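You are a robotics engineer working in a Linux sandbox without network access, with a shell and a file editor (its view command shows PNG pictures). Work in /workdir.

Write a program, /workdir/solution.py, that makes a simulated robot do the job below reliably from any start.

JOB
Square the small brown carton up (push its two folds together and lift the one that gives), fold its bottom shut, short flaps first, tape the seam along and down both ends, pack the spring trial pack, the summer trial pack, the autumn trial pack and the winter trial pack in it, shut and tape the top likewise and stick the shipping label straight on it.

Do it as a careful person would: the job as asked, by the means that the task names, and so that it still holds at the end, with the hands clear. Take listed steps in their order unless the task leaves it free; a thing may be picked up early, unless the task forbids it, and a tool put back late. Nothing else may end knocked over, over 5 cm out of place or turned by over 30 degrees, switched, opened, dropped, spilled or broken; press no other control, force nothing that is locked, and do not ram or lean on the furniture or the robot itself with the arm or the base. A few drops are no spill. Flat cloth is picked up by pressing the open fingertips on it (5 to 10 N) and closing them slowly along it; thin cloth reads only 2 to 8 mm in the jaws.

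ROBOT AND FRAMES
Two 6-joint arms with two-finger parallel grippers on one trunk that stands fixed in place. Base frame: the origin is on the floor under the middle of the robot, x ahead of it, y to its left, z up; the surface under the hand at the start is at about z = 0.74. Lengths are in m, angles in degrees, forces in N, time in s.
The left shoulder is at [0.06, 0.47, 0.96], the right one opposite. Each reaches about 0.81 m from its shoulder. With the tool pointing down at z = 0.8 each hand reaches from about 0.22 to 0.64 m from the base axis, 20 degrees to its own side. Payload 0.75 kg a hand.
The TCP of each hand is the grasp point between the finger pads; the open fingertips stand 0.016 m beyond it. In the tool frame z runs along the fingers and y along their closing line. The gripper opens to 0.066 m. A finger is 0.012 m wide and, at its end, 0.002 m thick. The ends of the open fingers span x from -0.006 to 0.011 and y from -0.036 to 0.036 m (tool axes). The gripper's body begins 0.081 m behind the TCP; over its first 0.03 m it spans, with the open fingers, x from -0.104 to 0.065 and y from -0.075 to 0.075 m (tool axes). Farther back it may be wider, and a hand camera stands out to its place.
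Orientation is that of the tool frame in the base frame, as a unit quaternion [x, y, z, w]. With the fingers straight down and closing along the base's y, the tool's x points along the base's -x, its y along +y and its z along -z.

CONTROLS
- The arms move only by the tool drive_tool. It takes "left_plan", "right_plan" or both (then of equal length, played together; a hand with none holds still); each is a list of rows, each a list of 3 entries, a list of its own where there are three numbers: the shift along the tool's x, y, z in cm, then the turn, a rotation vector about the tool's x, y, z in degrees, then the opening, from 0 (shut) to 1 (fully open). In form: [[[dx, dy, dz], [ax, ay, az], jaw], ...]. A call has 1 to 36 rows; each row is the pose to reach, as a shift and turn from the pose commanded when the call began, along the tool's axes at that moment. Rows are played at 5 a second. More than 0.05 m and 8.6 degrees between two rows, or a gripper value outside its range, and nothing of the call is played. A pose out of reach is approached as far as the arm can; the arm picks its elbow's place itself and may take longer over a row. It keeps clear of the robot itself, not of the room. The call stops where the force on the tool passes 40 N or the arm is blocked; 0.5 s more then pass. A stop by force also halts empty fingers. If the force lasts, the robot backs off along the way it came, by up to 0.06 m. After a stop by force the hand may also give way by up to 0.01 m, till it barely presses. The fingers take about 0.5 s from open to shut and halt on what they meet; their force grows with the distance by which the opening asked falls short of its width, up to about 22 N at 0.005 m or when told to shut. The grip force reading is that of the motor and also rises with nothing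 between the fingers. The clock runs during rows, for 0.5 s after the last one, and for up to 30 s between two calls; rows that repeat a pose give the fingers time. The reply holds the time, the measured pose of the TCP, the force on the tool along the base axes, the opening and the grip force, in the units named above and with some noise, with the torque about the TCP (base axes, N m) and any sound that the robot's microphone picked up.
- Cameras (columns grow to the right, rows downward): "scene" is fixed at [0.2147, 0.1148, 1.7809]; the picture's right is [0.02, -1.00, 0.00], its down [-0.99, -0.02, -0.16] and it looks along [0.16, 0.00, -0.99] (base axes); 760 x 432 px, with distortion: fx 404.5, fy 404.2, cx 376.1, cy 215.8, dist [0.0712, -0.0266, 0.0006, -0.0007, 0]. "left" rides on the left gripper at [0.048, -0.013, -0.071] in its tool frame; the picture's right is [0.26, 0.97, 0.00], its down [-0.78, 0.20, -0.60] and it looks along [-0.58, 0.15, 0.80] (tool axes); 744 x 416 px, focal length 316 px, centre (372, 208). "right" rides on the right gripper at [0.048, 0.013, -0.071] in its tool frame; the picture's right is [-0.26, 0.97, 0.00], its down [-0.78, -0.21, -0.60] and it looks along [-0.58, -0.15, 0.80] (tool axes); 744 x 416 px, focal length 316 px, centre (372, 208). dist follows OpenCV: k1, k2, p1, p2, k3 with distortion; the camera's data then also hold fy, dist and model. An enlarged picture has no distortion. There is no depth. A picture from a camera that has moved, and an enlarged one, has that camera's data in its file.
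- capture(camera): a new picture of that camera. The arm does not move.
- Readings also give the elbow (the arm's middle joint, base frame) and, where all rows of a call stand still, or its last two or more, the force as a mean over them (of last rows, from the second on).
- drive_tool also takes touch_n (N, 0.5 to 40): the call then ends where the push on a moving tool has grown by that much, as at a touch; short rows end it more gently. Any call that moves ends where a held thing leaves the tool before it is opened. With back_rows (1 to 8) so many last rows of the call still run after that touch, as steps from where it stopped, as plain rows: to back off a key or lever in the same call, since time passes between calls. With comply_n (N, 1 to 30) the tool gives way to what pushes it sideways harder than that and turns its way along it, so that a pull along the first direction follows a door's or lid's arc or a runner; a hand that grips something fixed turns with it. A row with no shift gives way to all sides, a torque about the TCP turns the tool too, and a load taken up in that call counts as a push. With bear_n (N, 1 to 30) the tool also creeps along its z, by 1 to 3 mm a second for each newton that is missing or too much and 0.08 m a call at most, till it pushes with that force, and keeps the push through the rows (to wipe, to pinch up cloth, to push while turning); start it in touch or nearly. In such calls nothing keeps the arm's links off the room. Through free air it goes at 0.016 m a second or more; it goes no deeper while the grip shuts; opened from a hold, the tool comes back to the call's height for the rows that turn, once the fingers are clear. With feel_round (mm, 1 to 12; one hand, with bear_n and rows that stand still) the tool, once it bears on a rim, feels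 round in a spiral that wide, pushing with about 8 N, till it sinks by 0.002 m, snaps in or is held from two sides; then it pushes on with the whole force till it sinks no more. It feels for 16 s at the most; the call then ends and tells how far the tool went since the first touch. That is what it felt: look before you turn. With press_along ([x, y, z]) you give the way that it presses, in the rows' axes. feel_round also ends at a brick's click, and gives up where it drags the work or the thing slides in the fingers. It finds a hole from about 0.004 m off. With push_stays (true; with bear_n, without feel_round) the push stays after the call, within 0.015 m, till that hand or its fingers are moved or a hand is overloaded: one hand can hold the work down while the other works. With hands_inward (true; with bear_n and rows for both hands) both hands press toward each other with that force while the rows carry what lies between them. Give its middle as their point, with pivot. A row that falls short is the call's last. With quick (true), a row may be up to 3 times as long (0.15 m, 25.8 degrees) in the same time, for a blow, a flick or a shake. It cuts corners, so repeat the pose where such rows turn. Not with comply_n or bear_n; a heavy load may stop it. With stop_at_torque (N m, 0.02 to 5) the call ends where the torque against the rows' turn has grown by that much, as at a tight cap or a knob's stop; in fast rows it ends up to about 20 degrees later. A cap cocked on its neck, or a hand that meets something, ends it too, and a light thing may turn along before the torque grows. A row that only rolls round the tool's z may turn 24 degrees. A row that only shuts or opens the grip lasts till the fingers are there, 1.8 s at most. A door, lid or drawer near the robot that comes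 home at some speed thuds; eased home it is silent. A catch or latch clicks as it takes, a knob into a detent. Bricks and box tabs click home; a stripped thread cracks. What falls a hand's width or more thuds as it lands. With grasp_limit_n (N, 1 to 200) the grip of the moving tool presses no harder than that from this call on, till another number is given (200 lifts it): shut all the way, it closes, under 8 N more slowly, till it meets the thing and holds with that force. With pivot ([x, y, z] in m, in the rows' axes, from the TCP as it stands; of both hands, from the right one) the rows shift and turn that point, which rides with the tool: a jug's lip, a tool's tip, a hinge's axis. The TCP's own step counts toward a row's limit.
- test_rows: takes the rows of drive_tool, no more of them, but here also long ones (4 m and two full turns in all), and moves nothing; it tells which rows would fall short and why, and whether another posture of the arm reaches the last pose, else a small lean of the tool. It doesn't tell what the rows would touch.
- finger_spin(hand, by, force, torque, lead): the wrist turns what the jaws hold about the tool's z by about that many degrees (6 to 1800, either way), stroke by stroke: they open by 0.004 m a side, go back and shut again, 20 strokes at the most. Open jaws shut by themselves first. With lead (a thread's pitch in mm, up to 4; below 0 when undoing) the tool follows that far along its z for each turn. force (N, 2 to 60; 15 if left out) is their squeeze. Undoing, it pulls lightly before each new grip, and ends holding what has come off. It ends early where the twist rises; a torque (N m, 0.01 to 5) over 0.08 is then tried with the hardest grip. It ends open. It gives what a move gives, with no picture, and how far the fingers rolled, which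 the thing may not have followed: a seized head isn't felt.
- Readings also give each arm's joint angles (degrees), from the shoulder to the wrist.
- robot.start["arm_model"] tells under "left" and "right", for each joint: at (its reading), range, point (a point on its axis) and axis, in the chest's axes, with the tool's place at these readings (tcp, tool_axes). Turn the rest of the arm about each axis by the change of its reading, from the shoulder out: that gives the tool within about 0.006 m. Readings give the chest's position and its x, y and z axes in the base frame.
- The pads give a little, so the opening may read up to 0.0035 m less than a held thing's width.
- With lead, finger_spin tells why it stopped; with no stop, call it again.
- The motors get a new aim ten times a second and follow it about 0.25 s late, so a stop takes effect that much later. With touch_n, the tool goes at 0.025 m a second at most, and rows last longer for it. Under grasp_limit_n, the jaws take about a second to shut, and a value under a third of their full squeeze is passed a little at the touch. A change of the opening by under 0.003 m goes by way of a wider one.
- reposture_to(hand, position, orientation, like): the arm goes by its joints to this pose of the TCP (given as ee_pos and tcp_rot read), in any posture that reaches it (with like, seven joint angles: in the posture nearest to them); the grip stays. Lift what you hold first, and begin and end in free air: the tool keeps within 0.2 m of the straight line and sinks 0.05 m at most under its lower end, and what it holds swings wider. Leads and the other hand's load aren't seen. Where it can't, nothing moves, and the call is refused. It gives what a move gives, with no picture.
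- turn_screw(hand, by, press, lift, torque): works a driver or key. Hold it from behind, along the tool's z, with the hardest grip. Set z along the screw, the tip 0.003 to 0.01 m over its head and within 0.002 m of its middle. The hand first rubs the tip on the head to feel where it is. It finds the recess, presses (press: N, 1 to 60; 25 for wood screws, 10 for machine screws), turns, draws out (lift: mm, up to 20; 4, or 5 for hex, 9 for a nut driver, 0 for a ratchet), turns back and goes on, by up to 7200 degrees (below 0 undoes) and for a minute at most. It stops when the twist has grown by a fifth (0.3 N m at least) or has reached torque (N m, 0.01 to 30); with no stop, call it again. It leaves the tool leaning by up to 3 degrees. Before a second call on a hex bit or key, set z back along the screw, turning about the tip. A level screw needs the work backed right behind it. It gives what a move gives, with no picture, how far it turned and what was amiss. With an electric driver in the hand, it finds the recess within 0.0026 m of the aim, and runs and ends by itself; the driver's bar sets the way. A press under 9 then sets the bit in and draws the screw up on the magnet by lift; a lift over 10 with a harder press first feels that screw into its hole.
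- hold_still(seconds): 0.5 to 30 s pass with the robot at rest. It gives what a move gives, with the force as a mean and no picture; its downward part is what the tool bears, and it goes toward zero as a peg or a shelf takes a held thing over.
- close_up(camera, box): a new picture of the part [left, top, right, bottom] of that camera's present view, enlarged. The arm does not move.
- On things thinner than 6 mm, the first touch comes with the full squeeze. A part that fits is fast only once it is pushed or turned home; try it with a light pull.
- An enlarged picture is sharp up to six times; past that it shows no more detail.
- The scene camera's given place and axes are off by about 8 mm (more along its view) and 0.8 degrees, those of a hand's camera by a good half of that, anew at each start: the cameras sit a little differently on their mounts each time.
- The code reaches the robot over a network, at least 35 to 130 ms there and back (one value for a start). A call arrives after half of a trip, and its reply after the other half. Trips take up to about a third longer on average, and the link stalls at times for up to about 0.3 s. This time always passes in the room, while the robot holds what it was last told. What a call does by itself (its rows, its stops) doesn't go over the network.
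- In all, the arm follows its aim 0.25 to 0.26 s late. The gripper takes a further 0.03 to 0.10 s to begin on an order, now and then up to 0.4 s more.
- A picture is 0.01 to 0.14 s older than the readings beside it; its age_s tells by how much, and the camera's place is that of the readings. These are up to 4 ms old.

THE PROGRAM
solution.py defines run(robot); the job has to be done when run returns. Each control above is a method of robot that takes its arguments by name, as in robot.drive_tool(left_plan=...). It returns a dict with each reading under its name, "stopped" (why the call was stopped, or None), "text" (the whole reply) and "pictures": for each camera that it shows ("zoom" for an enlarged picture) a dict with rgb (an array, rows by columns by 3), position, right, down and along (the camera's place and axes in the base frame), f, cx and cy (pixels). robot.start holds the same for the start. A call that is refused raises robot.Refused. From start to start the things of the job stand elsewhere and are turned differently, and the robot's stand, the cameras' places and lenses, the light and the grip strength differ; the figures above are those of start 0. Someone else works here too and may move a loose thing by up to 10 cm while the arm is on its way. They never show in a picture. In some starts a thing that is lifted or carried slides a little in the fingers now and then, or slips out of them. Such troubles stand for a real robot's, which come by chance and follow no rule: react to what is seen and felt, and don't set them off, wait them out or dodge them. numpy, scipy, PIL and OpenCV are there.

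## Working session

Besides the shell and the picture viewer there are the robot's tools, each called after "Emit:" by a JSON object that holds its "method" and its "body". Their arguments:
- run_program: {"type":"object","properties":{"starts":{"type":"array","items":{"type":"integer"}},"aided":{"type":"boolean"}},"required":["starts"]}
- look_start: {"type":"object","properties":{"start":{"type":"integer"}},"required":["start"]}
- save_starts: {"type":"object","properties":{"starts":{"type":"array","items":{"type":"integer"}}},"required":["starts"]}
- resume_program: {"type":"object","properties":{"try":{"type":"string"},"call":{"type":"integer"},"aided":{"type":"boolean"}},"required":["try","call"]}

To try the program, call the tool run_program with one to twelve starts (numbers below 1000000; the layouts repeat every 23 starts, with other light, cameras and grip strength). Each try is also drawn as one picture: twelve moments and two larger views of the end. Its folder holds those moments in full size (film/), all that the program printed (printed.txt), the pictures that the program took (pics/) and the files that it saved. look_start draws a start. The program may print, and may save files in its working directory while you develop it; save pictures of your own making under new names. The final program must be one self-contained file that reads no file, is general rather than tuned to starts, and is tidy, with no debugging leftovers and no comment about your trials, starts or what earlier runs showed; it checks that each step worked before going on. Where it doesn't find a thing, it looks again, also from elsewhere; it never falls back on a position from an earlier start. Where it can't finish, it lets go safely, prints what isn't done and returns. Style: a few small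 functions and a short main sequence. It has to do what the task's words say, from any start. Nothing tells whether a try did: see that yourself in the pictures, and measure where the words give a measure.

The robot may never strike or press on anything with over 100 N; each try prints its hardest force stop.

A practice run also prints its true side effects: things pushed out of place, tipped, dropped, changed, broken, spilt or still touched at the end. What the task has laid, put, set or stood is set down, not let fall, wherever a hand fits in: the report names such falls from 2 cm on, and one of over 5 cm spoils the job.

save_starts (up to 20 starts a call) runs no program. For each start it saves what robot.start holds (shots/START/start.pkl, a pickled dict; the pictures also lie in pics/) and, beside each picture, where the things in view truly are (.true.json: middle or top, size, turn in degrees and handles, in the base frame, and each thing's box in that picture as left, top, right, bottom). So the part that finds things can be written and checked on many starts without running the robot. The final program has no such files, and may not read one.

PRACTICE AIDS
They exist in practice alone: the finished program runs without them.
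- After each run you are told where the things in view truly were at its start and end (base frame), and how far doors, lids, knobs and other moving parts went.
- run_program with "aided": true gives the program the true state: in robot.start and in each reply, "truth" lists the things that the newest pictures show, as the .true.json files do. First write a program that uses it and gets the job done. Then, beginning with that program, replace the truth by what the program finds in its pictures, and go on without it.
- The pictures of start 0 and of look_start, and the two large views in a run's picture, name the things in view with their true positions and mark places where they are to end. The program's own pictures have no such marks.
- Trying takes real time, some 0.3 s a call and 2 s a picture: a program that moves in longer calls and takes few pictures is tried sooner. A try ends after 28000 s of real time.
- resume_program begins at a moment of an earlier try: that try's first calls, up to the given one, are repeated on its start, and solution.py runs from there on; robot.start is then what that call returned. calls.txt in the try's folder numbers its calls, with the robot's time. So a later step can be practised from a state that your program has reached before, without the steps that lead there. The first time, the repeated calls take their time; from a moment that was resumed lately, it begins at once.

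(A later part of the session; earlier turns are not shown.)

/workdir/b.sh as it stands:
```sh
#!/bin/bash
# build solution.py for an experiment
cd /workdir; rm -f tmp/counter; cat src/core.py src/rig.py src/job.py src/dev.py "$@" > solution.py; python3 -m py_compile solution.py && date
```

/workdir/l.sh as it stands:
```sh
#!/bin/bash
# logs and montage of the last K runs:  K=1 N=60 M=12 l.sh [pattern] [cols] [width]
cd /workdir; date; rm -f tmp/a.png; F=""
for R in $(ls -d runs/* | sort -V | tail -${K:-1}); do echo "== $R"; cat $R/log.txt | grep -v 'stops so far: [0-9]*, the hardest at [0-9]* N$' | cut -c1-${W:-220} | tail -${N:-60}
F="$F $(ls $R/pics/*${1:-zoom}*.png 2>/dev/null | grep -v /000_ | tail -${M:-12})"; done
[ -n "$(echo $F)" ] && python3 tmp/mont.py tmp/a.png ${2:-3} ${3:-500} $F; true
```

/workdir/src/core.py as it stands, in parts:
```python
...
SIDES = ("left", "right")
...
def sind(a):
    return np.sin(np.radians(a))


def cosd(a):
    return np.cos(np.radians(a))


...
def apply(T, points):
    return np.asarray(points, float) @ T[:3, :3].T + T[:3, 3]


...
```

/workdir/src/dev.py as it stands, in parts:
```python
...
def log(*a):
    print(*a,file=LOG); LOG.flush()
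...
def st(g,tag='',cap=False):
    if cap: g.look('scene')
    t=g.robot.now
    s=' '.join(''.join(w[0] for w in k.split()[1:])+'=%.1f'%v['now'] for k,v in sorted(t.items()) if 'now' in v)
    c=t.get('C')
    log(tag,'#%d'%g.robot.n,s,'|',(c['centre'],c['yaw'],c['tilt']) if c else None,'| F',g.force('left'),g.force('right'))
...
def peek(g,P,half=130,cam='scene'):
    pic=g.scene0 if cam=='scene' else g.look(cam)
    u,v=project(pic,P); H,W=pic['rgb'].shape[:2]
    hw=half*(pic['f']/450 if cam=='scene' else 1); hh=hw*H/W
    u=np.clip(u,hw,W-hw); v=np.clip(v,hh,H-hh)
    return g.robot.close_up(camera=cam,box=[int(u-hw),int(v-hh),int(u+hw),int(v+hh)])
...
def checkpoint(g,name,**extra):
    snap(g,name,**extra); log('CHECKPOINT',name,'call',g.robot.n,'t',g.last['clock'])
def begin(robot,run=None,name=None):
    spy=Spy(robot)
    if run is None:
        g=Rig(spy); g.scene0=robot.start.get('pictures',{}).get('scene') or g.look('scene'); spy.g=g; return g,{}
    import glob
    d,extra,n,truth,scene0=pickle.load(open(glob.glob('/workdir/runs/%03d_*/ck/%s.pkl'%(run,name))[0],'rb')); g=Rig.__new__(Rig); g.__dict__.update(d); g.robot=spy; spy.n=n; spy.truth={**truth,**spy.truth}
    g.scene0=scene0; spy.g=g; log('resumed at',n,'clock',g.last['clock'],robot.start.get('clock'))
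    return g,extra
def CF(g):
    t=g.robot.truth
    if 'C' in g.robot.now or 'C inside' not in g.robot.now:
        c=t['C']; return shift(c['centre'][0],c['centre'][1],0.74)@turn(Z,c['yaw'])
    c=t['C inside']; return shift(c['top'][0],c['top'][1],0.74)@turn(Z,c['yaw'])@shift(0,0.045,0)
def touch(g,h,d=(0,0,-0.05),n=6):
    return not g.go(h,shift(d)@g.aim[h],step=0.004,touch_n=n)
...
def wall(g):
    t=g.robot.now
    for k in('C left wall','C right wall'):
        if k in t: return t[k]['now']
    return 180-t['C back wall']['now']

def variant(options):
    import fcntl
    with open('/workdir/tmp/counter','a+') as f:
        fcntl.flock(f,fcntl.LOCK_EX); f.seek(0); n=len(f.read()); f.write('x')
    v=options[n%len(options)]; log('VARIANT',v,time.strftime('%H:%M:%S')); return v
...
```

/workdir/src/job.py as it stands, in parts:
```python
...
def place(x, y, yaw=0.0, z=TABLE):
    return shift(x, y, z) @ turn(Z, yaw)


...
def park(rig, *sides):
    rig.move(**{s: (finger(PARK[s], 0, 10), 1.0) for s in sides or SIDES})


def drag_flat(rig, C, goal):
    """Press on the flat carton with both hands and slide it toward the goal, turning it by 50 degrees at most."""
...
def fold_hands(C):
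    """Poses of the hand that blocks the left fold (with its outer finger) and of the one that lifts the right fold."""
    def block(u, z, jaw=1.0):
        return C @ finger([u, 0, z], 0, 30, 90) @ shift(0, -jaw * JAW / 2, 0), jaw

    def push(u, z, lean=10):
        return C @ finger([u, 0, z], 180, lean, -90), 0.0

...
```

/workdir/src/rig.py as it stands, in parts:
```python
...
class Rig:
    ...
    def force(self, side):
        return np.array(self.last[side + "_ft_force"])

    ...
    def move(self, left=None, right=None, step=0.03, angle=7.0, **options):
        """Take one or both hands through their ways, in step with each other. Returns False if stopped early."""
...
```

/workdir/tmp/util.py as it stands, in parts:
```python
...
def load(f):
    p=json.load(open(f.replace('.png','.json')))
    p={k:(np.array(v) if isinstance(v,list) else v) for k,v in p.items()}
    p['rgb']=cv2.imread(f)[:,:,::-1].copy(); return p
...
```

View /workdir/start0/pics/000_scene.png

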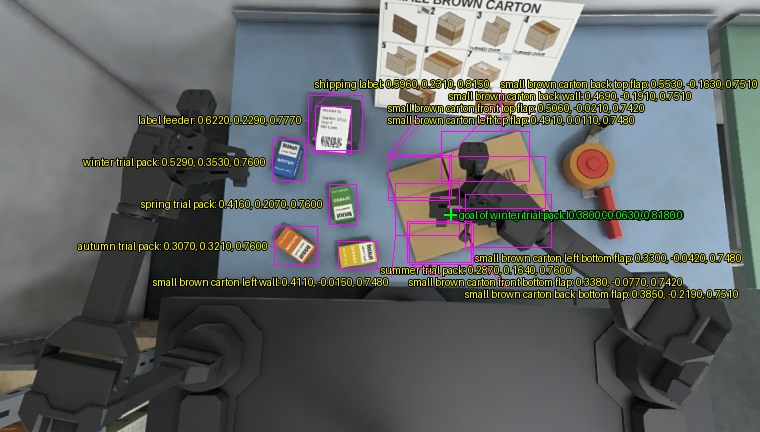

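```bash
cd /workdir; cat tmp/e1.py; cat tmp/util.py tmp/mont.py tmp/t.py; ls shots/0 shots/0/pics; python3 -c "
import json
for t in json.load(open('shots/0/pics/000_scene.true.json')): print(t)
" | cut -c1-400
```

```text
def tape(robot):
    g,e=begin(robot,18,'up'); C=e['C']; b=44
    H=tool([-0.085,-0.024,0],[sind(b),0,-cosd(b)],x=[-1,0,0]); tr=unit([cosd(55),sind(55),0]); o=np.array([0.385,-0.335,0.74])
    P=lambda u,z,phi: gun_at(o+u*tr+z*Z,tr,phi)@H
    def see(tag,u):
        show(g,'right',tag); peek(g,o+u*tr+0.02*Z,70,'left')
    g.move(watch('left',o+0.08*tr+0.03*Z,[-0.7,0.72,0.36],0.40),P(0.06,0.07,30),step=0.015,angle=4)
    g.go('right',P(0.06,0.014,30),*[None]*10,step=0.006); see('A0',0.06)
    g.go('right',P(0.12,0.014,20),step=0.003); see('A1',0.1)
    g.go('right',P(0.12,0.05,20),step=0.006); see('A2',0.1)
    g.go('right',P(0.12,0.05,0),P(0.12,0.014,0),P(0.04,0.014,0),step=0.005); see('B1',0.06)
    g.go('right',P(0.04,0.05,0),step=0.006); see('B2',0.06)
    g.go('right',P(-0.02,0.06,-60),P(-0.02,0.005,-60),None,None,None,P(0.04,0.005,-60),step=0.006,angle=4); see('C1',0.02)
    g.go('right',P(0.04,0.06,-60),step=0.006); see('C2',0.02)
def square(g):
    C=CF(g)
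    def PL(a,z,t=30,w=1.0): return (C@tip([a,0,z],[sind(t),0,-cosd(t)],y=[-1,0,0])@shift(0,-0.033*w,0),w)
    def PR(a,z,t=10): return C@tip([a,0,z],[-sind(t),0,-cosd(t)],y=[-1,0,0])
    g.move([PL(-0.13,0.10),PL(-0.13,0.03)],[(PR(0.28,0.10),0.0),PR(0.28,0.03)])
    for h in SIDES: touch(g,h)
    zl=g.aim['left'][2,3]-PL(0,0)[0][2,3]+0.003; zr=g.aim['right'][2,3]-PR(0,0)[2,3]+0.003
    g.move(PL(-0.11+0.022,zl),PR(0.26-0.034,zr),step=0.008); st(g,'push')
    g.move(None,PR(0.26-0.032,zr+0.03),step=0.005); st(g,'lift')
    for a,k,t,w in ((20,0.6,18,0.7),(30,0.35,28,0.2),(45,0.25,42,0),(60,0.15,50,0),(75,0.1,55,0),(88,0.1,55,0)):
        g.move(PL(-0.11+0.022*k,zl,30 if a<50 else 40,w),PR(0.11+0.15*cosd(a)+0.006*sind(a)-0.034*k,0.15*sind(a)-0.008*(a/45)**2,t),step=0.008,angle=4); st(g,a); peek(g,apply(C,[0.05,0,0.05]),150)
    checkpoint(g,'open',C=C)
    g.move(None,[PR(0.18,0.11,55),PR(0.22,0.1,55),PR(0.29,0.1,30),PR(0.3,0.2)],step=0.01); st(g,'released',cap=True)
    g.robot.hold_still(seconds=5); st(g,'later',cap=True)
    peek(g,apply(C,[0.05,0,0.05]),150)
def run(robot):
    if robot.start['clock']>1: return tape(robot)
    square(begin(robot)[0])
import sys, json, numpy as np, cv2
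sys.path.insert(0,'/workdir/src')
from dev0 import *
def load(f):
    p=json.load(open(f.replace('.png','.json')))
    p={k:(np.array(v) if isinstance(v,list) else v) for k,v in p.items()}
    p['rgb']=cv2.imread(f)[:,:,::-1].copy(); return p
def rect(pic,c,yaw,z,w,h,res=0.0005,grid=True):
    # image: right = local x, up = local y
    xs=(np.arange(int(w/res))+.5)*res-w/2; ys=h/2-(np.arange(int(h/res))+.5)*res
    X,Y=np.meshgrid(xs,ys); P=np.stack([X,Y,0*X],-1)@Rz(yaw).T+[c[0],c[1],z]
    uv=project(pic,P).astype(np.float32)
    im=cv2.remap(pic['rgb'],uv[...,0]-.5,uv[...,1]-.5,cv2.INTER_CUBIC)
    if grid:
        ov=im.copy()
        for k in range(-40,41):
            x=int((k*0.01+w/2)/res); y=int((h/2-k*0.01)/res)
            col=(255,255,0) if k%5==0 else (200,200,200)
            cv2.line(ov,(x,0),(x,im.shape[0]),col,1); cv2.line(ov,(0,y),(im.shape[1],y),col,1)
        im=cv2.addWeighted(im,.75,ov,.25,0)
        for k in range(-40,41,5):
            x=int((k*0.01+w/2)/res); y=int((h/2-k*0.01)/res)
            cv2.putText(im,str(k),(x+2,12),0,.45,(255,255,0),1); cv2.putText(im,str(k),(2,y-2),0,.45,(255,255,0),1)
    return im
def save(f,im): cv2.imwrite(f,im[:,:,::-1])
import sys,cv2,numpy as np,os,json
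out,cols,w=sys.argv[1],int(sys.argv[2]),int(sys.argv[3]); ims=[]
for f in sys.argv[4:]:
    im=cv2.imread(f)
    try:
        j=json.load(open(f[:-4]+'.json'))
        if j['down'][2]>0.3: im=im[::-1,::-1]
    except Exception: pass
    h=int(w*0.565); s=min(w/im.shape[1],h/im.shape[0]); im=cv2.resize(im,None,fx=s,fy=s,interpolation=cv2.INTER_AREA)
    if im.mean()<80: im=(255*(im/255.)**0.7).astype(np.uint8)
    c=np.zeros((h,w,3),np.uint8); c[:im.shape[0],:im.shape[1]]=im[:h,:w]
    p=f.split('/'); cv2.putText(c,(p[1].split('_')[-1]+' ' if p[0]=='runs' else '')+p[-1][:-4],(2,12),0,0.45,(0,255,255),1); ims.append(c)
while len(ims)%cols: ims.append(np.zeros_like(ims[0]))
cv2.imwrite(out,np.vstack([np.hstack(ims[k:k+cols]) for k in range(0,len(ims),cols)]))
exec(open('/workdir/src/core.py').read()); exec(open('/workdir/src/job.py').read())
np.set_printoptions(precision=3,suppress=True)
C=np.eye(4); b,p=fold_hands(C)
print(b(0,0)[0]-tip([0,0,0],[sind(30),0,-cosd(30)],y=[-1,0,0])@shift(0,-0.033,0)); print(p(0,0)[0]-tip([0,0,0],[-sind(10),0,-cosd(10)],y=[-1,0,0])); print(finger([0,0,0],0,20))
shots/0:
pics
start.pkl

shots/0/pics:
000_left.json
000_left.png
000_left.true.json
000_right.json
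000_right.png
000_right.true.json
000_scene.json
000_scene.png
000_scene.true.json
time_s
things
```

```bash
cd /workdir; python3 -c "
import json
d=json.load(open('shots/0/pics/000_scene.true.json'))
for t in d['things']: print(t)
" | cut -c1-420; ls pics | head; ls runs/022_start11; ls start0/pics; ls src
```

```text
{'name': 'small brown carton', 'centre': [0.422, -0.049, 0.742], 'size': [0.22, 0.101, 0.004], 'yaw': -72.0, 'tilt': 0, 'foot_top_z': [0.74, 0.743]}
{'name': 'spring trial pack', 'centre': [0.416, 0.207, 0.76], 'size': [0.052, 0.09, 0.04], 'yaw': 101.0, 'tilt': 0, 'foot_top_z': [0.74, 0.78], 'box': [329, 184, 356, 224]}
{'name': 'small brown carton inside', 'top': [0.38, -0.063, 0.818], 'size': [0.208, 0.138], 'yaw': -72.0}
{'name': 'summer trial pack', 'centre': [0.287, 0.164, 0.76], 'size': [0.052, 0.09, 0.04], 'yaw': -169.0, 'tilt': 0, 'foot_top_z': [0.74, 0.78], 'box': [338, 241, 377, 268]}
{'name': 'autumn trial pack', 'centre': [0.307, 0.321, 0.76], 'size': [0.052, 0.09, 0.04], 'yaw': 146.0, 'tilt': 0, 'foot_top_z': [0.74, 0.78], 'box': [274, 226, 317, 265]}
{'name': 'winter trial pack', 'centre': [0.529, 0.353, 0.76], 'size': [0.052, 0.09, 0.04], 'yaw': -103.0, 'tilt': 0, 'foot_top_z': [0.74, 0.78], 'box': [272, 139, 304, 180]}
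{'name': 'shipping label', 'centre': [0.596, 0.231, 0.815], 'size': [0.076, 0.114, 0.0], 'yaw': -95.0, 'tilt': 0, 'foot_top_z': [0.814, 0.816], 'box': [315, 106, 351, 153]}
{'name': 'small brown carton left bottom flap', 'centre': [0.33, -0.042, 0.748], 'handles': [[0.31, -0.074, 0.749]], 'moves': 'turns', 'axis': [0.31, -0.95, 0.03], 'pivot': [0.366, -0.03, 0.748], 'now': 0.0, 'shut_open': [90.0, 0.0], 'box': [407, 221, 471, 262]}
{'name': 'small brown carton front bottom flap', 'centre': [0.338, -0.077, 0.742], 'handles': [[0.298, -0.052, 0.742]], 'moves': 'turns', 'axis': [-0.31, 0.95, 0.0], 'pivot': [0.374, -0.065, 0.742], 'now': 0.0, 'shut_open': [90.0, 0.0], 'box': [409, 223, 473, 264]}
{'name': 'small brown carton left wall', 'centre': [0.411, -0.015, 0.748], 'moves': 'turns', 'axis': [-0.95, -0.31, 0.0], 'pivot': [0.434, -0.087, 0.749], 'now': 2.0, 'shut_open': [90.0, 0.0], 'box': [395, 183, 459, 235]}
{'name': 'small brown carton left top flap', 'centre': [0.491, 0.011, 0.748], 'handles': [[0.52, 0.021, 0.748]], 'moves': 'turns', 'axis': [-0.31, 0.95, -0.03], 'pivot': [0.455, -0.001, 0.748], 'now': 0.0, 'shut_open': [90.0, 0.0], 'box': [388, 157, 449, 200]}
{'name': 'small brown carton back bottom flap', 'centre': [0.385, -0.219, 0.751], 'handles': [[0.368, -0.262, 0.751]], 'moves': 'turns', 'axis': [0.31, -0.95, 0.0], 'pivot': [0.421, -0.207, 0.751], 'now': 0.0, 'shut_open': [90.0, 0.0], 'box': [465, 194, 551, 247]}
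{'name': 'small brown carton front top flap', 'centre': [0.506, -0.021, 0.742], 'handles': [[0.534, -0.011, 0.742]], 'moves': 'turns', 'axis': [0.31, -0.95, 0.0], 'pivot': [0.47, -0.033, 0.742], 'now': 0.0, 'shut_open': [90.0, 0.0], 'box': [388, 155, 451, 197]}
{'name': 'small brown carton back wall', 'centre': [0.469, -0.191, 0.751], 'moves': 'turns', 'axis': [-0.95, -0.31, 0.0], 'pivot': [0.504, -0.295, 0.749], 'now': 178.0, 'shut_open': [90.0, 0.0], 'box': [449, 156, 545, 208]}
{'name': 'small brown carton back top flap', 'centre': [0.553, -0.163, 0.751], 'handles': [[0.582, -0.154, 0.751]], 'moves': 'turns', 'axis': [-0.31, 0.95, 0.0], 'pivot': [0.517, -0.175, 0.751], 'now': 0.0, 'shut_open': [90.0, 0.0], 'box': [441, 131, 529, 181]}
{'name': 'label feeder', 'centre': [0.622, 0.229, 0.777], 'size': [0.12, 0.118, 0.075], 'yaw': -95.0, 'tilt': 0, 'foot_top_z': [0.74, 0.815], 'box': [308, 95, 362, 150]}
calls.txt
ck
film.png
log.txt
printed.txt
solution.py
000_left.json
000_left.png
000_right.json
000_right.png
000_scene.json
000_scene.png
core.py
dev.py
dev0.py
job.py
rig.py
```

```bash
cd /workdir; sed -i 's/0, 30, 90) @ shift/0, 30, -90) @ shift/; s/180, lean, -90), 0.0/180, lean, 90), 0.0/' src/job.py; python3 tmp/t.py
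cat > tmp/e1.py <<'E'
C0=place(0.40,-0.06,-90)
def square(g,low,leans,end):
    C=CF(g); block,push=fold_hands(C)
    g.move([block(-0.13,0.10),block(-0.13,0.03)],[push(0.28,0.10),push(0.28,0.03)])
    for h in SIDES: touch(g,h)
    zl=g.aim['left'][2,3]-block(0,0)[0][2,3]+0.003; zr=g.aim['right'][2,3]-push(0,0)[0][2,3]+0.003
    g.move(block(-0.11+0.022,zl),push(0.26-0.034,zr),step=0.008); st(g,'push')
    g.move(None,push(0.26-0.032,zr+0.03),step=0.005); st(g,'lift')
    def arc(a,k,t,low): return push(0.11+0.15*cosd(a)+0.006*sind(a)-0.034*k,0.15*sind(a)-low,t)
    for a,k,t,w in ((20,0.6,10,0.7),(30,0.35,10,0.2),(45,0.25,10,0),(60,0.15,5,0),(75,0.1,0,0)):
        g.move(block(-0.11+0.022*k,zl,w),arc(a,k,t,low*min(1,a/60)),step=0.008,angle=4); log(a,wall(g),g.force('right'))
    peek(g,apply(C,[0.0,0,0.05]),150)
    g.move([block(-0.16,zl+0.01,0),block(-0.26,0.08,0)],None)
    log('left gone',wall(g))
    for a,t in zip((90,105,120,end),leans):
        g.move(None,arc(a,0.1,t,low),step=0.008,angle=4); peek(g,apply(C,[0.0,0,0.05]),150); log(a,wall(g),g.force('right'),CF(g)[:2,3])
    checkpoint(g,'open',C=C)
    g.move(None,[arc(110,0,-10,0),arc(90,0,0,0),arc(70,-0.3,10,0),push(0.2,0.22)],step=0.012); peek(g,apply(C,[0.0,0,0.05]),150); st(g,'released')
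    g.robot.hold_still(seconds=10); st(g,'later',cap=True)
def run(robot):
    g,_=begin(robot); v=variant([(0.014,(-5,-10,-15,-15),132),(0.022,(-5,-10,-15,-15),132)])
    st(g,'start'); park(g); st(g,'parked',cap=True)
    drag_flat(g,CF(g),C0); park(g); st(g,'dragged',cap=True)
    square(g,*v)
E
./b.sh tmp/e1.py
```

```text
[[-0. -0.  0.  0.]
 [-0.  0.  0. -0.]
 [-0. -0.  0.  0.]
 [ 0.  0.  0.  0.]]
[[-0.  0.  0. -0.]
 [ 0.  0.  0. -0.]
 [-0. -0.  0. -0.]
 [ 0.  0.  0.  0.]]
[[-0.94   0.     0.342 -0.005]
 [ 0.     1.     0.     0.   ]
 [-0.342  0.    -0.94   0.015]
 [ 0.     0.     0.     1.   ]]
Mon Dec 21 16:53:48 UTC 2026
```

Emit:
{"method": "run_program", "body": {"starts": [11,16], "aided": true}}

```text
start 11: the program ran to its end; ended at 67 s after 33 calls; force stops 0; side effects: none; picture: runs/023_start11/film.png
truly, at the start (base frame, m): small brown carton middle [0.387, -0.12, 0.742], turned -88.0 degrees; spring trial pack middle [0.31, 0.357, 0.76], turned -109.0 degrees; small brown carton inside top [0.343, -0.122, 0.818], turned -88.0 degrees; summer trial pack middle [0.29, 0.193, 0.76], turned 73.0 degrees; autumn trial pack middle [0.442, 0.344, 0.76], turned 149.0 degrees; winter trial pack middle [0.438, 0.142, 0.76], turned 128.0 degrees; shipping label middle [0.575, 0.172, 0.815], turned -97.0 degrees; small brown carton left wall middle [0.386, -0.085, 0.748], turned to 2.0 degrees (shut 90.0, open 0.0); small brown carton left bottom flap middle [0.301, -0.088, 0.748], turned to 0.0 degrees (shut 90.0, open 0.0); small brown carton front bottom flap middle [0.298, -0.123, 0.742], turned to 0.0 degrees (shut 90.0, open 0.0); small brown carton left top flap middle [0.471, -0.083, 0.748], turned to 0.0 degrees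 (shut 90.0, open 0.0); small brown carton front top flap middle [0.476, -0.118, 0.742], turned to 0.0 degrees (shut 90.0, open 0.0); small brown carton back wall middle [0.392, -0.27, 0.751], turned to 178.0 degrees (shut 90.0, open 0.0); small brown carton back bottom flap middle [0.303, -0.273, 0.751], turned to 0.0 degrees (shut 90.0, open 0.0); small brown carton back top flap middle [0.48, -0.267, 0.751], turned to 0.0 degrees (shut 90.0, open 0.0); label feeder middle [0.601, 0.168, 0.777], turned -97.0 degrees
truly, at the end (base frame, m): small brown carton middle [0.398, -0.018, 0.742], turned -92.0 degrees; spring trial pack middle [0.31, 0.357, 0.76], turned -109.0 degrees; small brown carton inside top [0.353, -0.016, 0.818], turned -92.0 degrees; summer trial pack middle [0.29, 0.193, 0.76], turned 73.0 degrees; autumn trial pack middle [0.442, 0.344, 0.76], turned 149.0 degrees; winter trial pack middle [0.432, 0.162, 0.76], turned 108.0 degrees; shipping label middle [0.575, 0.172, 0.815], turned -97.0 degrees; small brown carton left wall middle [0.399, 0.021, 0.769], turned to 17.9 degrees (shut 90.0, open 0.0); small brown carton left bottom flap middle [0.314, 0.025, 0.769], turned to 0.0 degrees (shut 90.0, open 0.0); small brown carton left top flap middle [0.484, 0.018, 0.769], turned to 0.0 degrees (shut 90.0, open 0.0); small brown carton back wall middle [0.392, -0.16, 0.792], turned to 162.1 degrees (shut 90.0, open 0.0); label feeder middle [0.601, 0.168, 0.777], turned -97.0 degrees; small brown carton right wall middle [0.391, -0.2, 0.765], turned to 17.9 degrees (shut 90.0, open 0.0); small brown carton front bottom flap middle [0.309, -0.014, 0.742], turned to 1.1 degrees (shut 90.0, open 0.0); small brown carton back top flap middle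 [0.481, -0.164, 0.792], turned to 0.0 degrees (shut 90.0, open 0.0); small brown carton right top flap middle [0.476, -0.203, 0.765], turned to -0.0 degrees (shut 90.0, open 0.0)
truly, parts that move: small brown carton left wall turns from 90 (shut) to 0 (open) degrees: 2 at the start, 2 to 64.5 on the way, 17.9 at the end; small brown carton left bottom flap turns from 90 (shut) to 0 (open) degrees: 0 at the start, 0 to 0 on the way, 0 at the end; small brown carton front bottom flap turns from 90 (shut) to 0 (open) degrees: 0 at the start, 0 to 1.1 on the way, 1.1 at the end; small brown carton left top flap turns from 90 (shut) to 0 (open) degrees: 0 at the start, 0 to 0 on the way, 0 at the end; small brown carton front top flap turns from 90 (shut) to 0 (open) degrees: 0 at the start, 0 to 0.9 on the way, 0.9 at the end; small brown carton back wall turns from 90 (shut) to 0 (open) degrees: 178 at the start, 115.6 to 178 on the way, 162.1 at the end; small brown carton back bottom flap turns from 90 (shut) to 0 (open) degrees: 0 at the start, 0 to 0 on the way, 0 at the end; small brown carton back top flap turns from 90 (shut) to 0 (open) degrees: 0 at the start, 0 to 0 on the way, 0 at the end

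start 16: the program ran to its end; ended at 70 s after 33 calls; force stops 0; side effects: none; picture: runs/023_start16/film.png
truly, at the start (base frame, m): spring trial pack middle [0.298, 0.165, 0.76], turned -164.0 degrees; small brown carton inside top [0.317, -0.099, 0.818], turned -94.0 degrees; summer trial pack middle [0.489, 0.309, 0.76], turned -56.0 degrees; autumn trial pack middle [0.506, 0.165, 0.76], turned 118.0 degrees; winter trial pack middle [0.321, 0.291, 0.76], turned 90.0 degrees; shipping label middle [0.615, 0.195, 0.815], turned -99.0 degrees; small brown carton left wall middle [0.364, -0.067, 0.748], turned to 2.0 degrees (shut 90.0, open 0.0); small brown carton left bottom flap middle [0.279, -0.062, 0.748], turned to 0.0 degrees (shut 90.0, open 0.0); small brown carton front bottom flap middle [0.273, -0.096, 0.742], turned to 0.0 degrees (shut 90.0, open 0.0); small brown carton left top flap middle [0.449, -0.073, 0.748], turned to 0.0 degrees (shut 90.0, open 0.0); small brown carton front top flap middle [0.45, -0.108, 0.742], turned to 0.0 degrees (shut 90.0, open 0.0); small brown carton back wall middle [0.352, -0.252, 0.751], turned to 178.0 degrees (shut 90.0, open 0.0); small brown carton back bottom flap middle [0.263, -0.246, 0.751], turned to 0.0 degrees (shut 90.0, open 0.0); small brown carton back top flap middle [0.44, -0.258, 0.751], turned to 0.0 degrees (shut 90.0, open 0.0); label feeder middle [0.641, 0.191, 0.777], turned -99.0 degrees; leaflet middle [0.729, -0.133, 0.873], turned -80.0 degrees
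truly, at the end (base frame, m): small brown carton middle [0.413, -0.05, 0.742], turned -91.0 degrees; spring trial pack middle [0.298, 0.165, 0.76], turned -164.0 degrees; small brown carton inside top [0.369, -0.05, 0.819], turned -91.0 degrees; summer trial pack middle [0.489, 0.309, 0.76], turned -56.0 degrees; autumn trial pack middle [0.506, 0.165, 0.76], turned 118.0 degrees; winter trial pack middle [0.321, 0.291, 0.76], turned 90.0 degrees; shipping label middle [0.615, 0.195, 0.815], turned -99.0 degrees; label feeder middle [0.641, 0.191, 0.777], turned -99.0 degrees; small brown carton left wall middle [0.414, -0.015, 0.748], turned to 2.0 degrees (shut 90.0, open 0.0); small brown carton back wall middle [0.412, -0.2, 0.751], turned to 178.0 degrees (shut 90.0, open 0.0); small brown carton left bottom flap middle [0.329, -0.014, 0.748], turned to 0.2 degrees (shut 90.0, open 0.0); small brown carton left top flap middle [0.499, -0.016, 0.748], turned to 0.2 degrees (shut 90.0, open 0.0); small brown carton back top flap middle [0.5, -0.201, 0.751], turned to 0.5 degrees (shut 90.0, open 0.0); small brown carton back bottom flap middle [0.323, -0.199, 0.751], turned to 0.5 degrees (shut 90.0, open 0.0); small brown carton front bottom flap middle [0.324, -0.049, 0.742], turned to -0.0 degrees (shut 90.0, open 0.0); small brown carton front top flap middle [0.502, -0.051, 0.742], turned to -0.0 degrees (shut 90.0, open 0.0)
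truly, parts that move: small brown carton left wall turns from 90 (shut) to 0 (open) degrees: 2 at the start, 2 to 16.5 on the way, 2 at the end; small brown carton left bottom flap turns from 90 (shut) to 0 (open) degrees: 0 at the start, 0 to 0.2 on the way, 0.2 at the end; small brown carton front bottom flap turns from 90 (shut) to 0 (open) degrees: 0 at the start, 0 to 0.1 on the way, -0 at the end; small brown carton left top flap turns from 90 (shut) to 0 (open) degrees: 0 at the start, 0 to 0.2 on the way, 0.2 at the end; small brown carton front top flap turns from 90 (shut) to 0 (open) degrees: 0 at the start, 0 to 0.1 on the way, -0 at the end; small brown carton back wall turns from 90 (shut) to 0 (open) degrees: 178 at the start, 163.5 to 178 on the way, 178 at the end; small brown carton back bottom flap turns from 90 (shut) to 0 (open) degrees: 0 at the start, 0 to 0.5 on the way, 0.5 at the end; small brown carton back top flap turns from 90 (shut) to 0 (open) degrees: 0 at the start, 0 to 0.5 on the way, 0.5 at the end
```

```bash
cd /workdir; K=2 ./l.sh
```

```text
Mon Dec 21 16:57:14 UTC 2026
== runs/023_start11
VARIANT (0.022, (-5, -10, -15, -15), 132) 16:55:13
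start #0 bbf=0.0 btf=0.0 bw=178.0 fbf=0.0 ftf=0.0 lbf=0.0 ltf=0.0 lw=2.0 | ([0.387, -0.12, 0.742], -88.0, 0) | F [ 0.9  0.6 -0.1] [-0.7 -0.9 -1.2]
parked #2 bbf=0.0 btf=0.0 bw=178.0 fbf=0.0 lbf=0.0 | ([0.387, -0.12, 0.742], -88.0, 0) | F [ 1.9 -0.2 -0.3] [2.3 0.9 1.7]
dragged #9 bbf=0.0 btf=0.0 bw=178.0 fbf=0.1 | ([0.394, -0.083, 0.742], -89.0, 0) | F [ 1.5 -1.  -1.8] [ 1.1  0.3 -2.8]
push #13 bbf=0.0 btf=0.0 bw=177.7 fbf=0.1 ftf=0.1 lbf=0.0 ltf=0.0 lw=2.3 | ([0.413, -0.08, 0.742], -90.0, 0) | F [-8.4 23.3  9.4] [ -3.9 -20.3   1.5]
lift #14 bbf=0.0 btf=0.0 bw=169.4 fbf=0.1 ftf=0.1 lbf=0.0 ltf=0.0 lw=10.6 | ([0.412, -0.08, 0.742], -91.0, 0) | F [-5.4 21.1  8.5] [  0.4 -15.3  -2.4]
20 15.6 [  1.9 -11.3  -2.2]
30 15.7 [-0.2 -9.9 -2.1]
45 16.5 [  0.3 -12.   -0.7]
60 46.1 [ -4.4 -12.4   6.2]
75 64.4 [ -6.2 -13.1  16.7]
left gone 17.9
90 17.9 [-2.3 -2.7 -1.4] [ 0.398 -0.018]
105 17.9 [-3.8 -3.7  0.3] [ 0.398 -0.018]
120 17.9 [-4.  -4.   0.5] [ 0.398 -0.018]
132 17.9 [-4.8 -6.1  0. ] [ 0.398 -0.018]
CHECKPOINT open call 29 t 50.2
released #31 btf=0.0 bw=162.1 fbf=1.1 lbf=0.0 ltf=0.0 lw=17.9 rtf=-0.0 rw=17.9 | ([0.398, -0.018, 0.742], -92.0, 0) | F [ 2.7 -0.4 -2.5] [ 0.6  1.  -3.2]
later #33 btf=0.0 bw=162.1 fbf=1.1 lbf=0.0 ltf=0.0 lw=17.9 rtf=-0.0 rw=17.9 | ([0.398, -0.018, 0.742], -92.0, 0) | F [ 2.7 -0.4 -2.5] [ 0.6  1.  -3.2]
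== runs/023_start16
VARIANT (0.014, (-5, -10, -15, -15), 132) 16:55:12
start #0 bbf=0.0 btf=0.0 bw=178.0 fbf=0.0 ftf=0.0 lbf=0.0 ltf=0.0 lw=2.0 | None | F [-0.1  0.4  0.4] [-0.5 -0.2  0.1]
parked #2 bbf=0.0 btf=0.0 bw=178.0 fbf=0.0 | None | F [ 3.5 -0.7  1.7] [3.5 1.2 1. ]
dragged #9 bbf=0.0 btf=0.0 bw=178.0 | None | F [ 0.4 -0.4 -1.2] [ 0.3 -0.5 -2.7]
push #13 bbf=0.0 btf=0.0 bw=177.9 fbf=0.1 ftf=0.1 lbf=0.0 ltf=0.0 lw=2.1 | None | F [-8.  22.5 10.2] [ -5.3 -21.2   1. ]
lift #14 bbf=0.0 btf=0.0 bw=169.4 fbf=0.1 ftf=0.1 lbf=0.0 ltf=0.0 lw=10.6 | None | F [-5.9 20.7  9.1] [ -0.7 -15.7  -2.6]
20 16.5 [ 1.  -9.6 -2.6]
30 11.3 [-1.1 -9.2 -2.3]
45 2.0 [ -1.1 -15.7  -1.1]
60 2.1 [ -2.4 -22.1   3. ]
  #19 drive_tool: stopped in row 5 (right hand): the arm was blocked (hand on something outside); the comman | 
75 2.5 [3.  1.3 0.2]
left gone 2.0
90 2.0 [-4.1 -3.5 -0.3] [ 0.413 -0.05 ]
105 2.0 [-4.7 -4.5 -0.4] [ 0.413 -0.05 ]
120 2.0 [-4.3 -5.6 -1.1] [ 0.413 -0.05 ]
132 2.0 [-6.9 -6.6  0.5] [ 0.413 -0.05 ]
CHECKPOINT open call 29 t 53.1
released #31 bbf=0.5 btf=0.5 bw=178.0 fbf=-0.0 ftf=-0.0 lbf=0.2 ltf=0.2 lw=2.0 | ([0.413, -0.05, 0.742], -91.0, 0) | F [ 2.1 -1.2 -1.9] [ 0.6  0.  -2.3]
later #33 bbf=0.5 btf=0.5 bw=178.0 fbf=-0.0 ftf=-0.0 lbf=0.2 ltf=0.2 lw=2.0 | ([0.413, -0.05, 0.742], -91.0, 0) | F [ 2.1 -1.2 -1.9] [ 0.6  0.  -2.3]
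```

View /workdir/tmp/a.png

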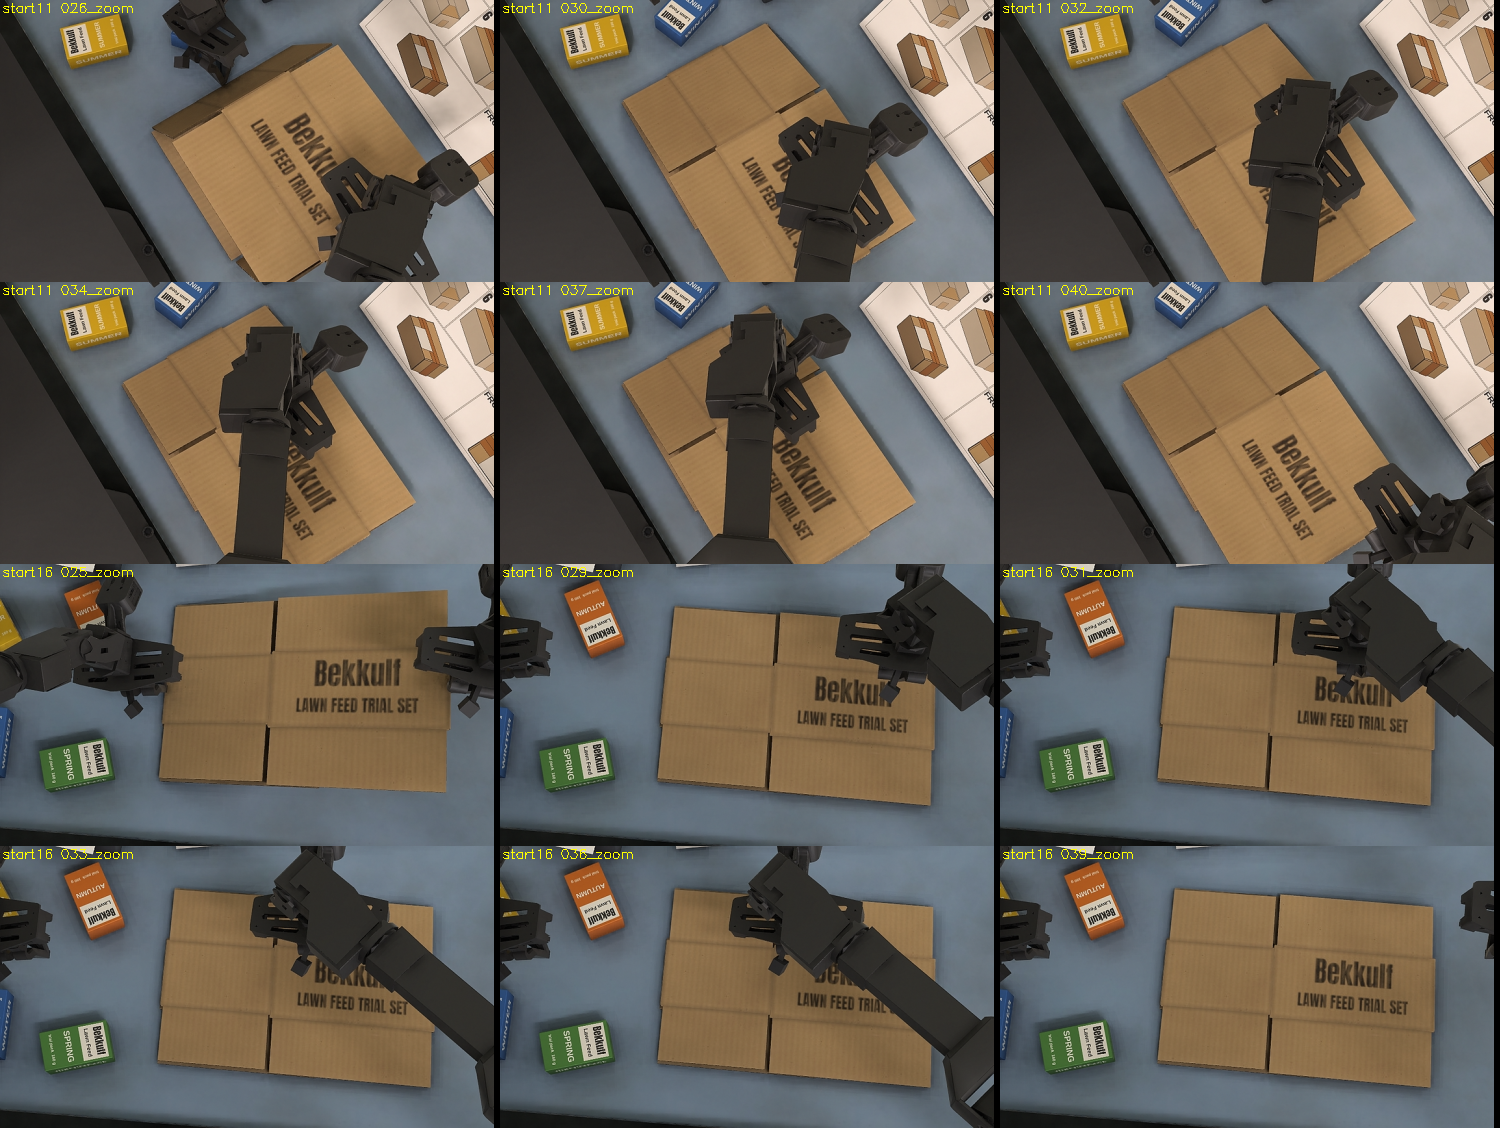

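```bash
cd /workdir; cat > tmp/lay.py <<'E'
import json,glob,numpy as np
for s in range(23):
    T={}
    for f in glob.glob('shots/%d/pics/*.true.json'%s)+glob.glob('shots/%d/pics/*.true.json'%(s+23)):
        for t in json.load(open(f))['things']: T[t['name']]=t
    p=[(n[:2],*np.round(T[n+' trial pack']['centre'][:2],2),int(T[n+' trial pack']['yaw'])%180) for n in('spring','summer','autumn','winter') if n+' trial pack' in T]
    c=T.get('small brown carton inside'); g=T.get('red tape gun'); f=T.get('label feeder')
    print(s,' '.join('%s(%.2f,%.2f,%d)'%q for q in p),'| C',c and (*np.round(c['top'][:2],2).tolist(),c['yaw']),'G',g and (*np.round(g['centre'][:2],2).tolist(),g['yaw']),'F',f and np.round(f['centre'][:2],2))
E
python3 tmp/lay.py
```

```text
0 sp(0.42,0.21,101) su(0.29,0.16,11) au(0.31,0.32,146) wi(0.53,0.35,77) | C (0.38, -0.06, -72.0) G None F [0.62 0.23]
1 sp(0.39,0.31,42) su(0.41,0.16,133) au(0.49,0.29,7) wi(0.52,0.17,91) | C (0.43, -0.1, -66.0) G None F [0.68 0.15]
2 sp(0.43,0.15,113) su(0.27,0.16,162) au(0.44,0.35,129) wi(0.58,0.11,13) | C (0.36, -0.04, -90.0) G None F [0.58 0.23]
3 sp(0.44,0.11,167) su(0.33,0.23,54) au(0.42,0.39,43) wi(0.56,0.07,83) | C (0.45, -0.09, -93.0) G None F [0.59 0.26]
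4 sp(0.39,0.39,35) su(0.36,0.26,3) au(0.47,0.20,2) wi(0.36,0.13,40) | C (0.41, -0.1, -91.0) G None F [0.63 0.25]
5 sp(0.30,0.26,37) su(0.34,0.14,25) au(0.48,0.30,11) wi(0.48,0.16,55) | C (0.28, -0.08, -71.0) G None F [0.65 0.19]
6 sp(0.43,0.17,3) su(0.41,0.34,13) au(0.64,0.08,27) wi(0.31,0.12,129) | C (0.34, -0.1, -74.0) G None F [0.63 0.22]
7 sp(0.31,0.35,128) su(0.33,0.20,172) au(0.45,0.32,62) wi(0.43,0.15,38) | C (0.42, -0.06, -105.0) G None F [0.58 0.23]
8 sp(0.45,0.33,140) su(0.34,0.37,155) au(0.43,0.16,52) wi(0.58,0.17,120) | C (0.36, -0.11, -81.0) G None F [0.6  0.32]
9 sp(0.32,0.33,33) su(0.32,0.20,76) au(0.44,0.36,1) wi(0.44,0.16,76) | C (0.29, -0.09, -77.0) G None F [0.61 0.23]
10 sp(0.25,0.26,122) su(0.39,0.41,114) au(0.40,0.24,118) wi(0.31,0.11,33) | C (0.27, -0.12, -56.0) G None F [0.55 0.18]
11 sp(0.31,0.36,71) su(0.29,0.19,73) au(0.44,0.34,149) wi(0.44,0.14,128) | C (0.34, -0.12, -88.0) G None F [0.6  0.17]
12 sp(0.34,0.34,54) su(0.37,0.18,5) au(0.47,0.37,123) wi(0.47,0.22,176) | C (0.32, -0.07, -82.0) G None F [0.59 0.2 ]
13 sp(0.49,0.40,69) su(0.33,0.20,77) au(0.31,0.33,144) wi(0.47,0.22,36) | C (0.48, -0.01, 170.0) G None F [0.64 0.23]
14 sp(0.41,0.29,29) su(0.40,0.13,110) au(0.55,0.33,13) wi(0.55,0.19,49) | C (0.42, -0.11, -69.0) G None F [0.7  0.18]
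15 sp(0.28,0.34,162) su(0.34,0.15,165) au(0.48,0.33,47) wi(0.46,0.16,139) | C (0.42, -0.06, -104.0) G None F [0.64 0.16]
16 sp(0.30,0.16,16) su(0.49,0.31,124) au(0.51,0.16,118) wi(0.32,0.29,90) | C (0.32, -0.1, -94.0) G None F [0.64 0.19]
17 sp(0.49,0.37,147) su(0.39,0.10,90) au(0.33,0.26,168) wi(0.50,0.12,92) | C (0.4, -0.04, -90.0) G None F [0.63 0.23]
18 sp(0.38,0.42,66) su(0.46,0.21,91) au(0.32,0.14,31) wi(0.38,0.31,60) | C (0.36, -0.11, -67.0) G None F [0.61 0.17]
19 sp(0.41,0.26,102) su(0.38,0.13,3) au(0.53,0.28,87) wi(0.49,0.14,151) | C (0.4, -0.09, -62.0) G None F [0.69 0.19]
20 sp(0.30,0.27,92) su(0.38,0.19,74) au(0.43,0.27,89) wi(0.44,0.35,96) | C (0.36, -0.04, -90.0) G None F [0.58 0.23]
21 sp(0.39,0.38,46) su(0.33,0.22,5) au(0.42,0.26,5) wi(0.44,0.14,157) | C (0.37, -0.08, -82.0) G None F [0.57 0.28]
22 sp(0.38,0.30,144) su(0.45,0.15,108) au(0.48,0.30,175) wi(0.62,0.15,173) | C (0.45, -0.02, -99.0) G None F [0.6  0.29]
```

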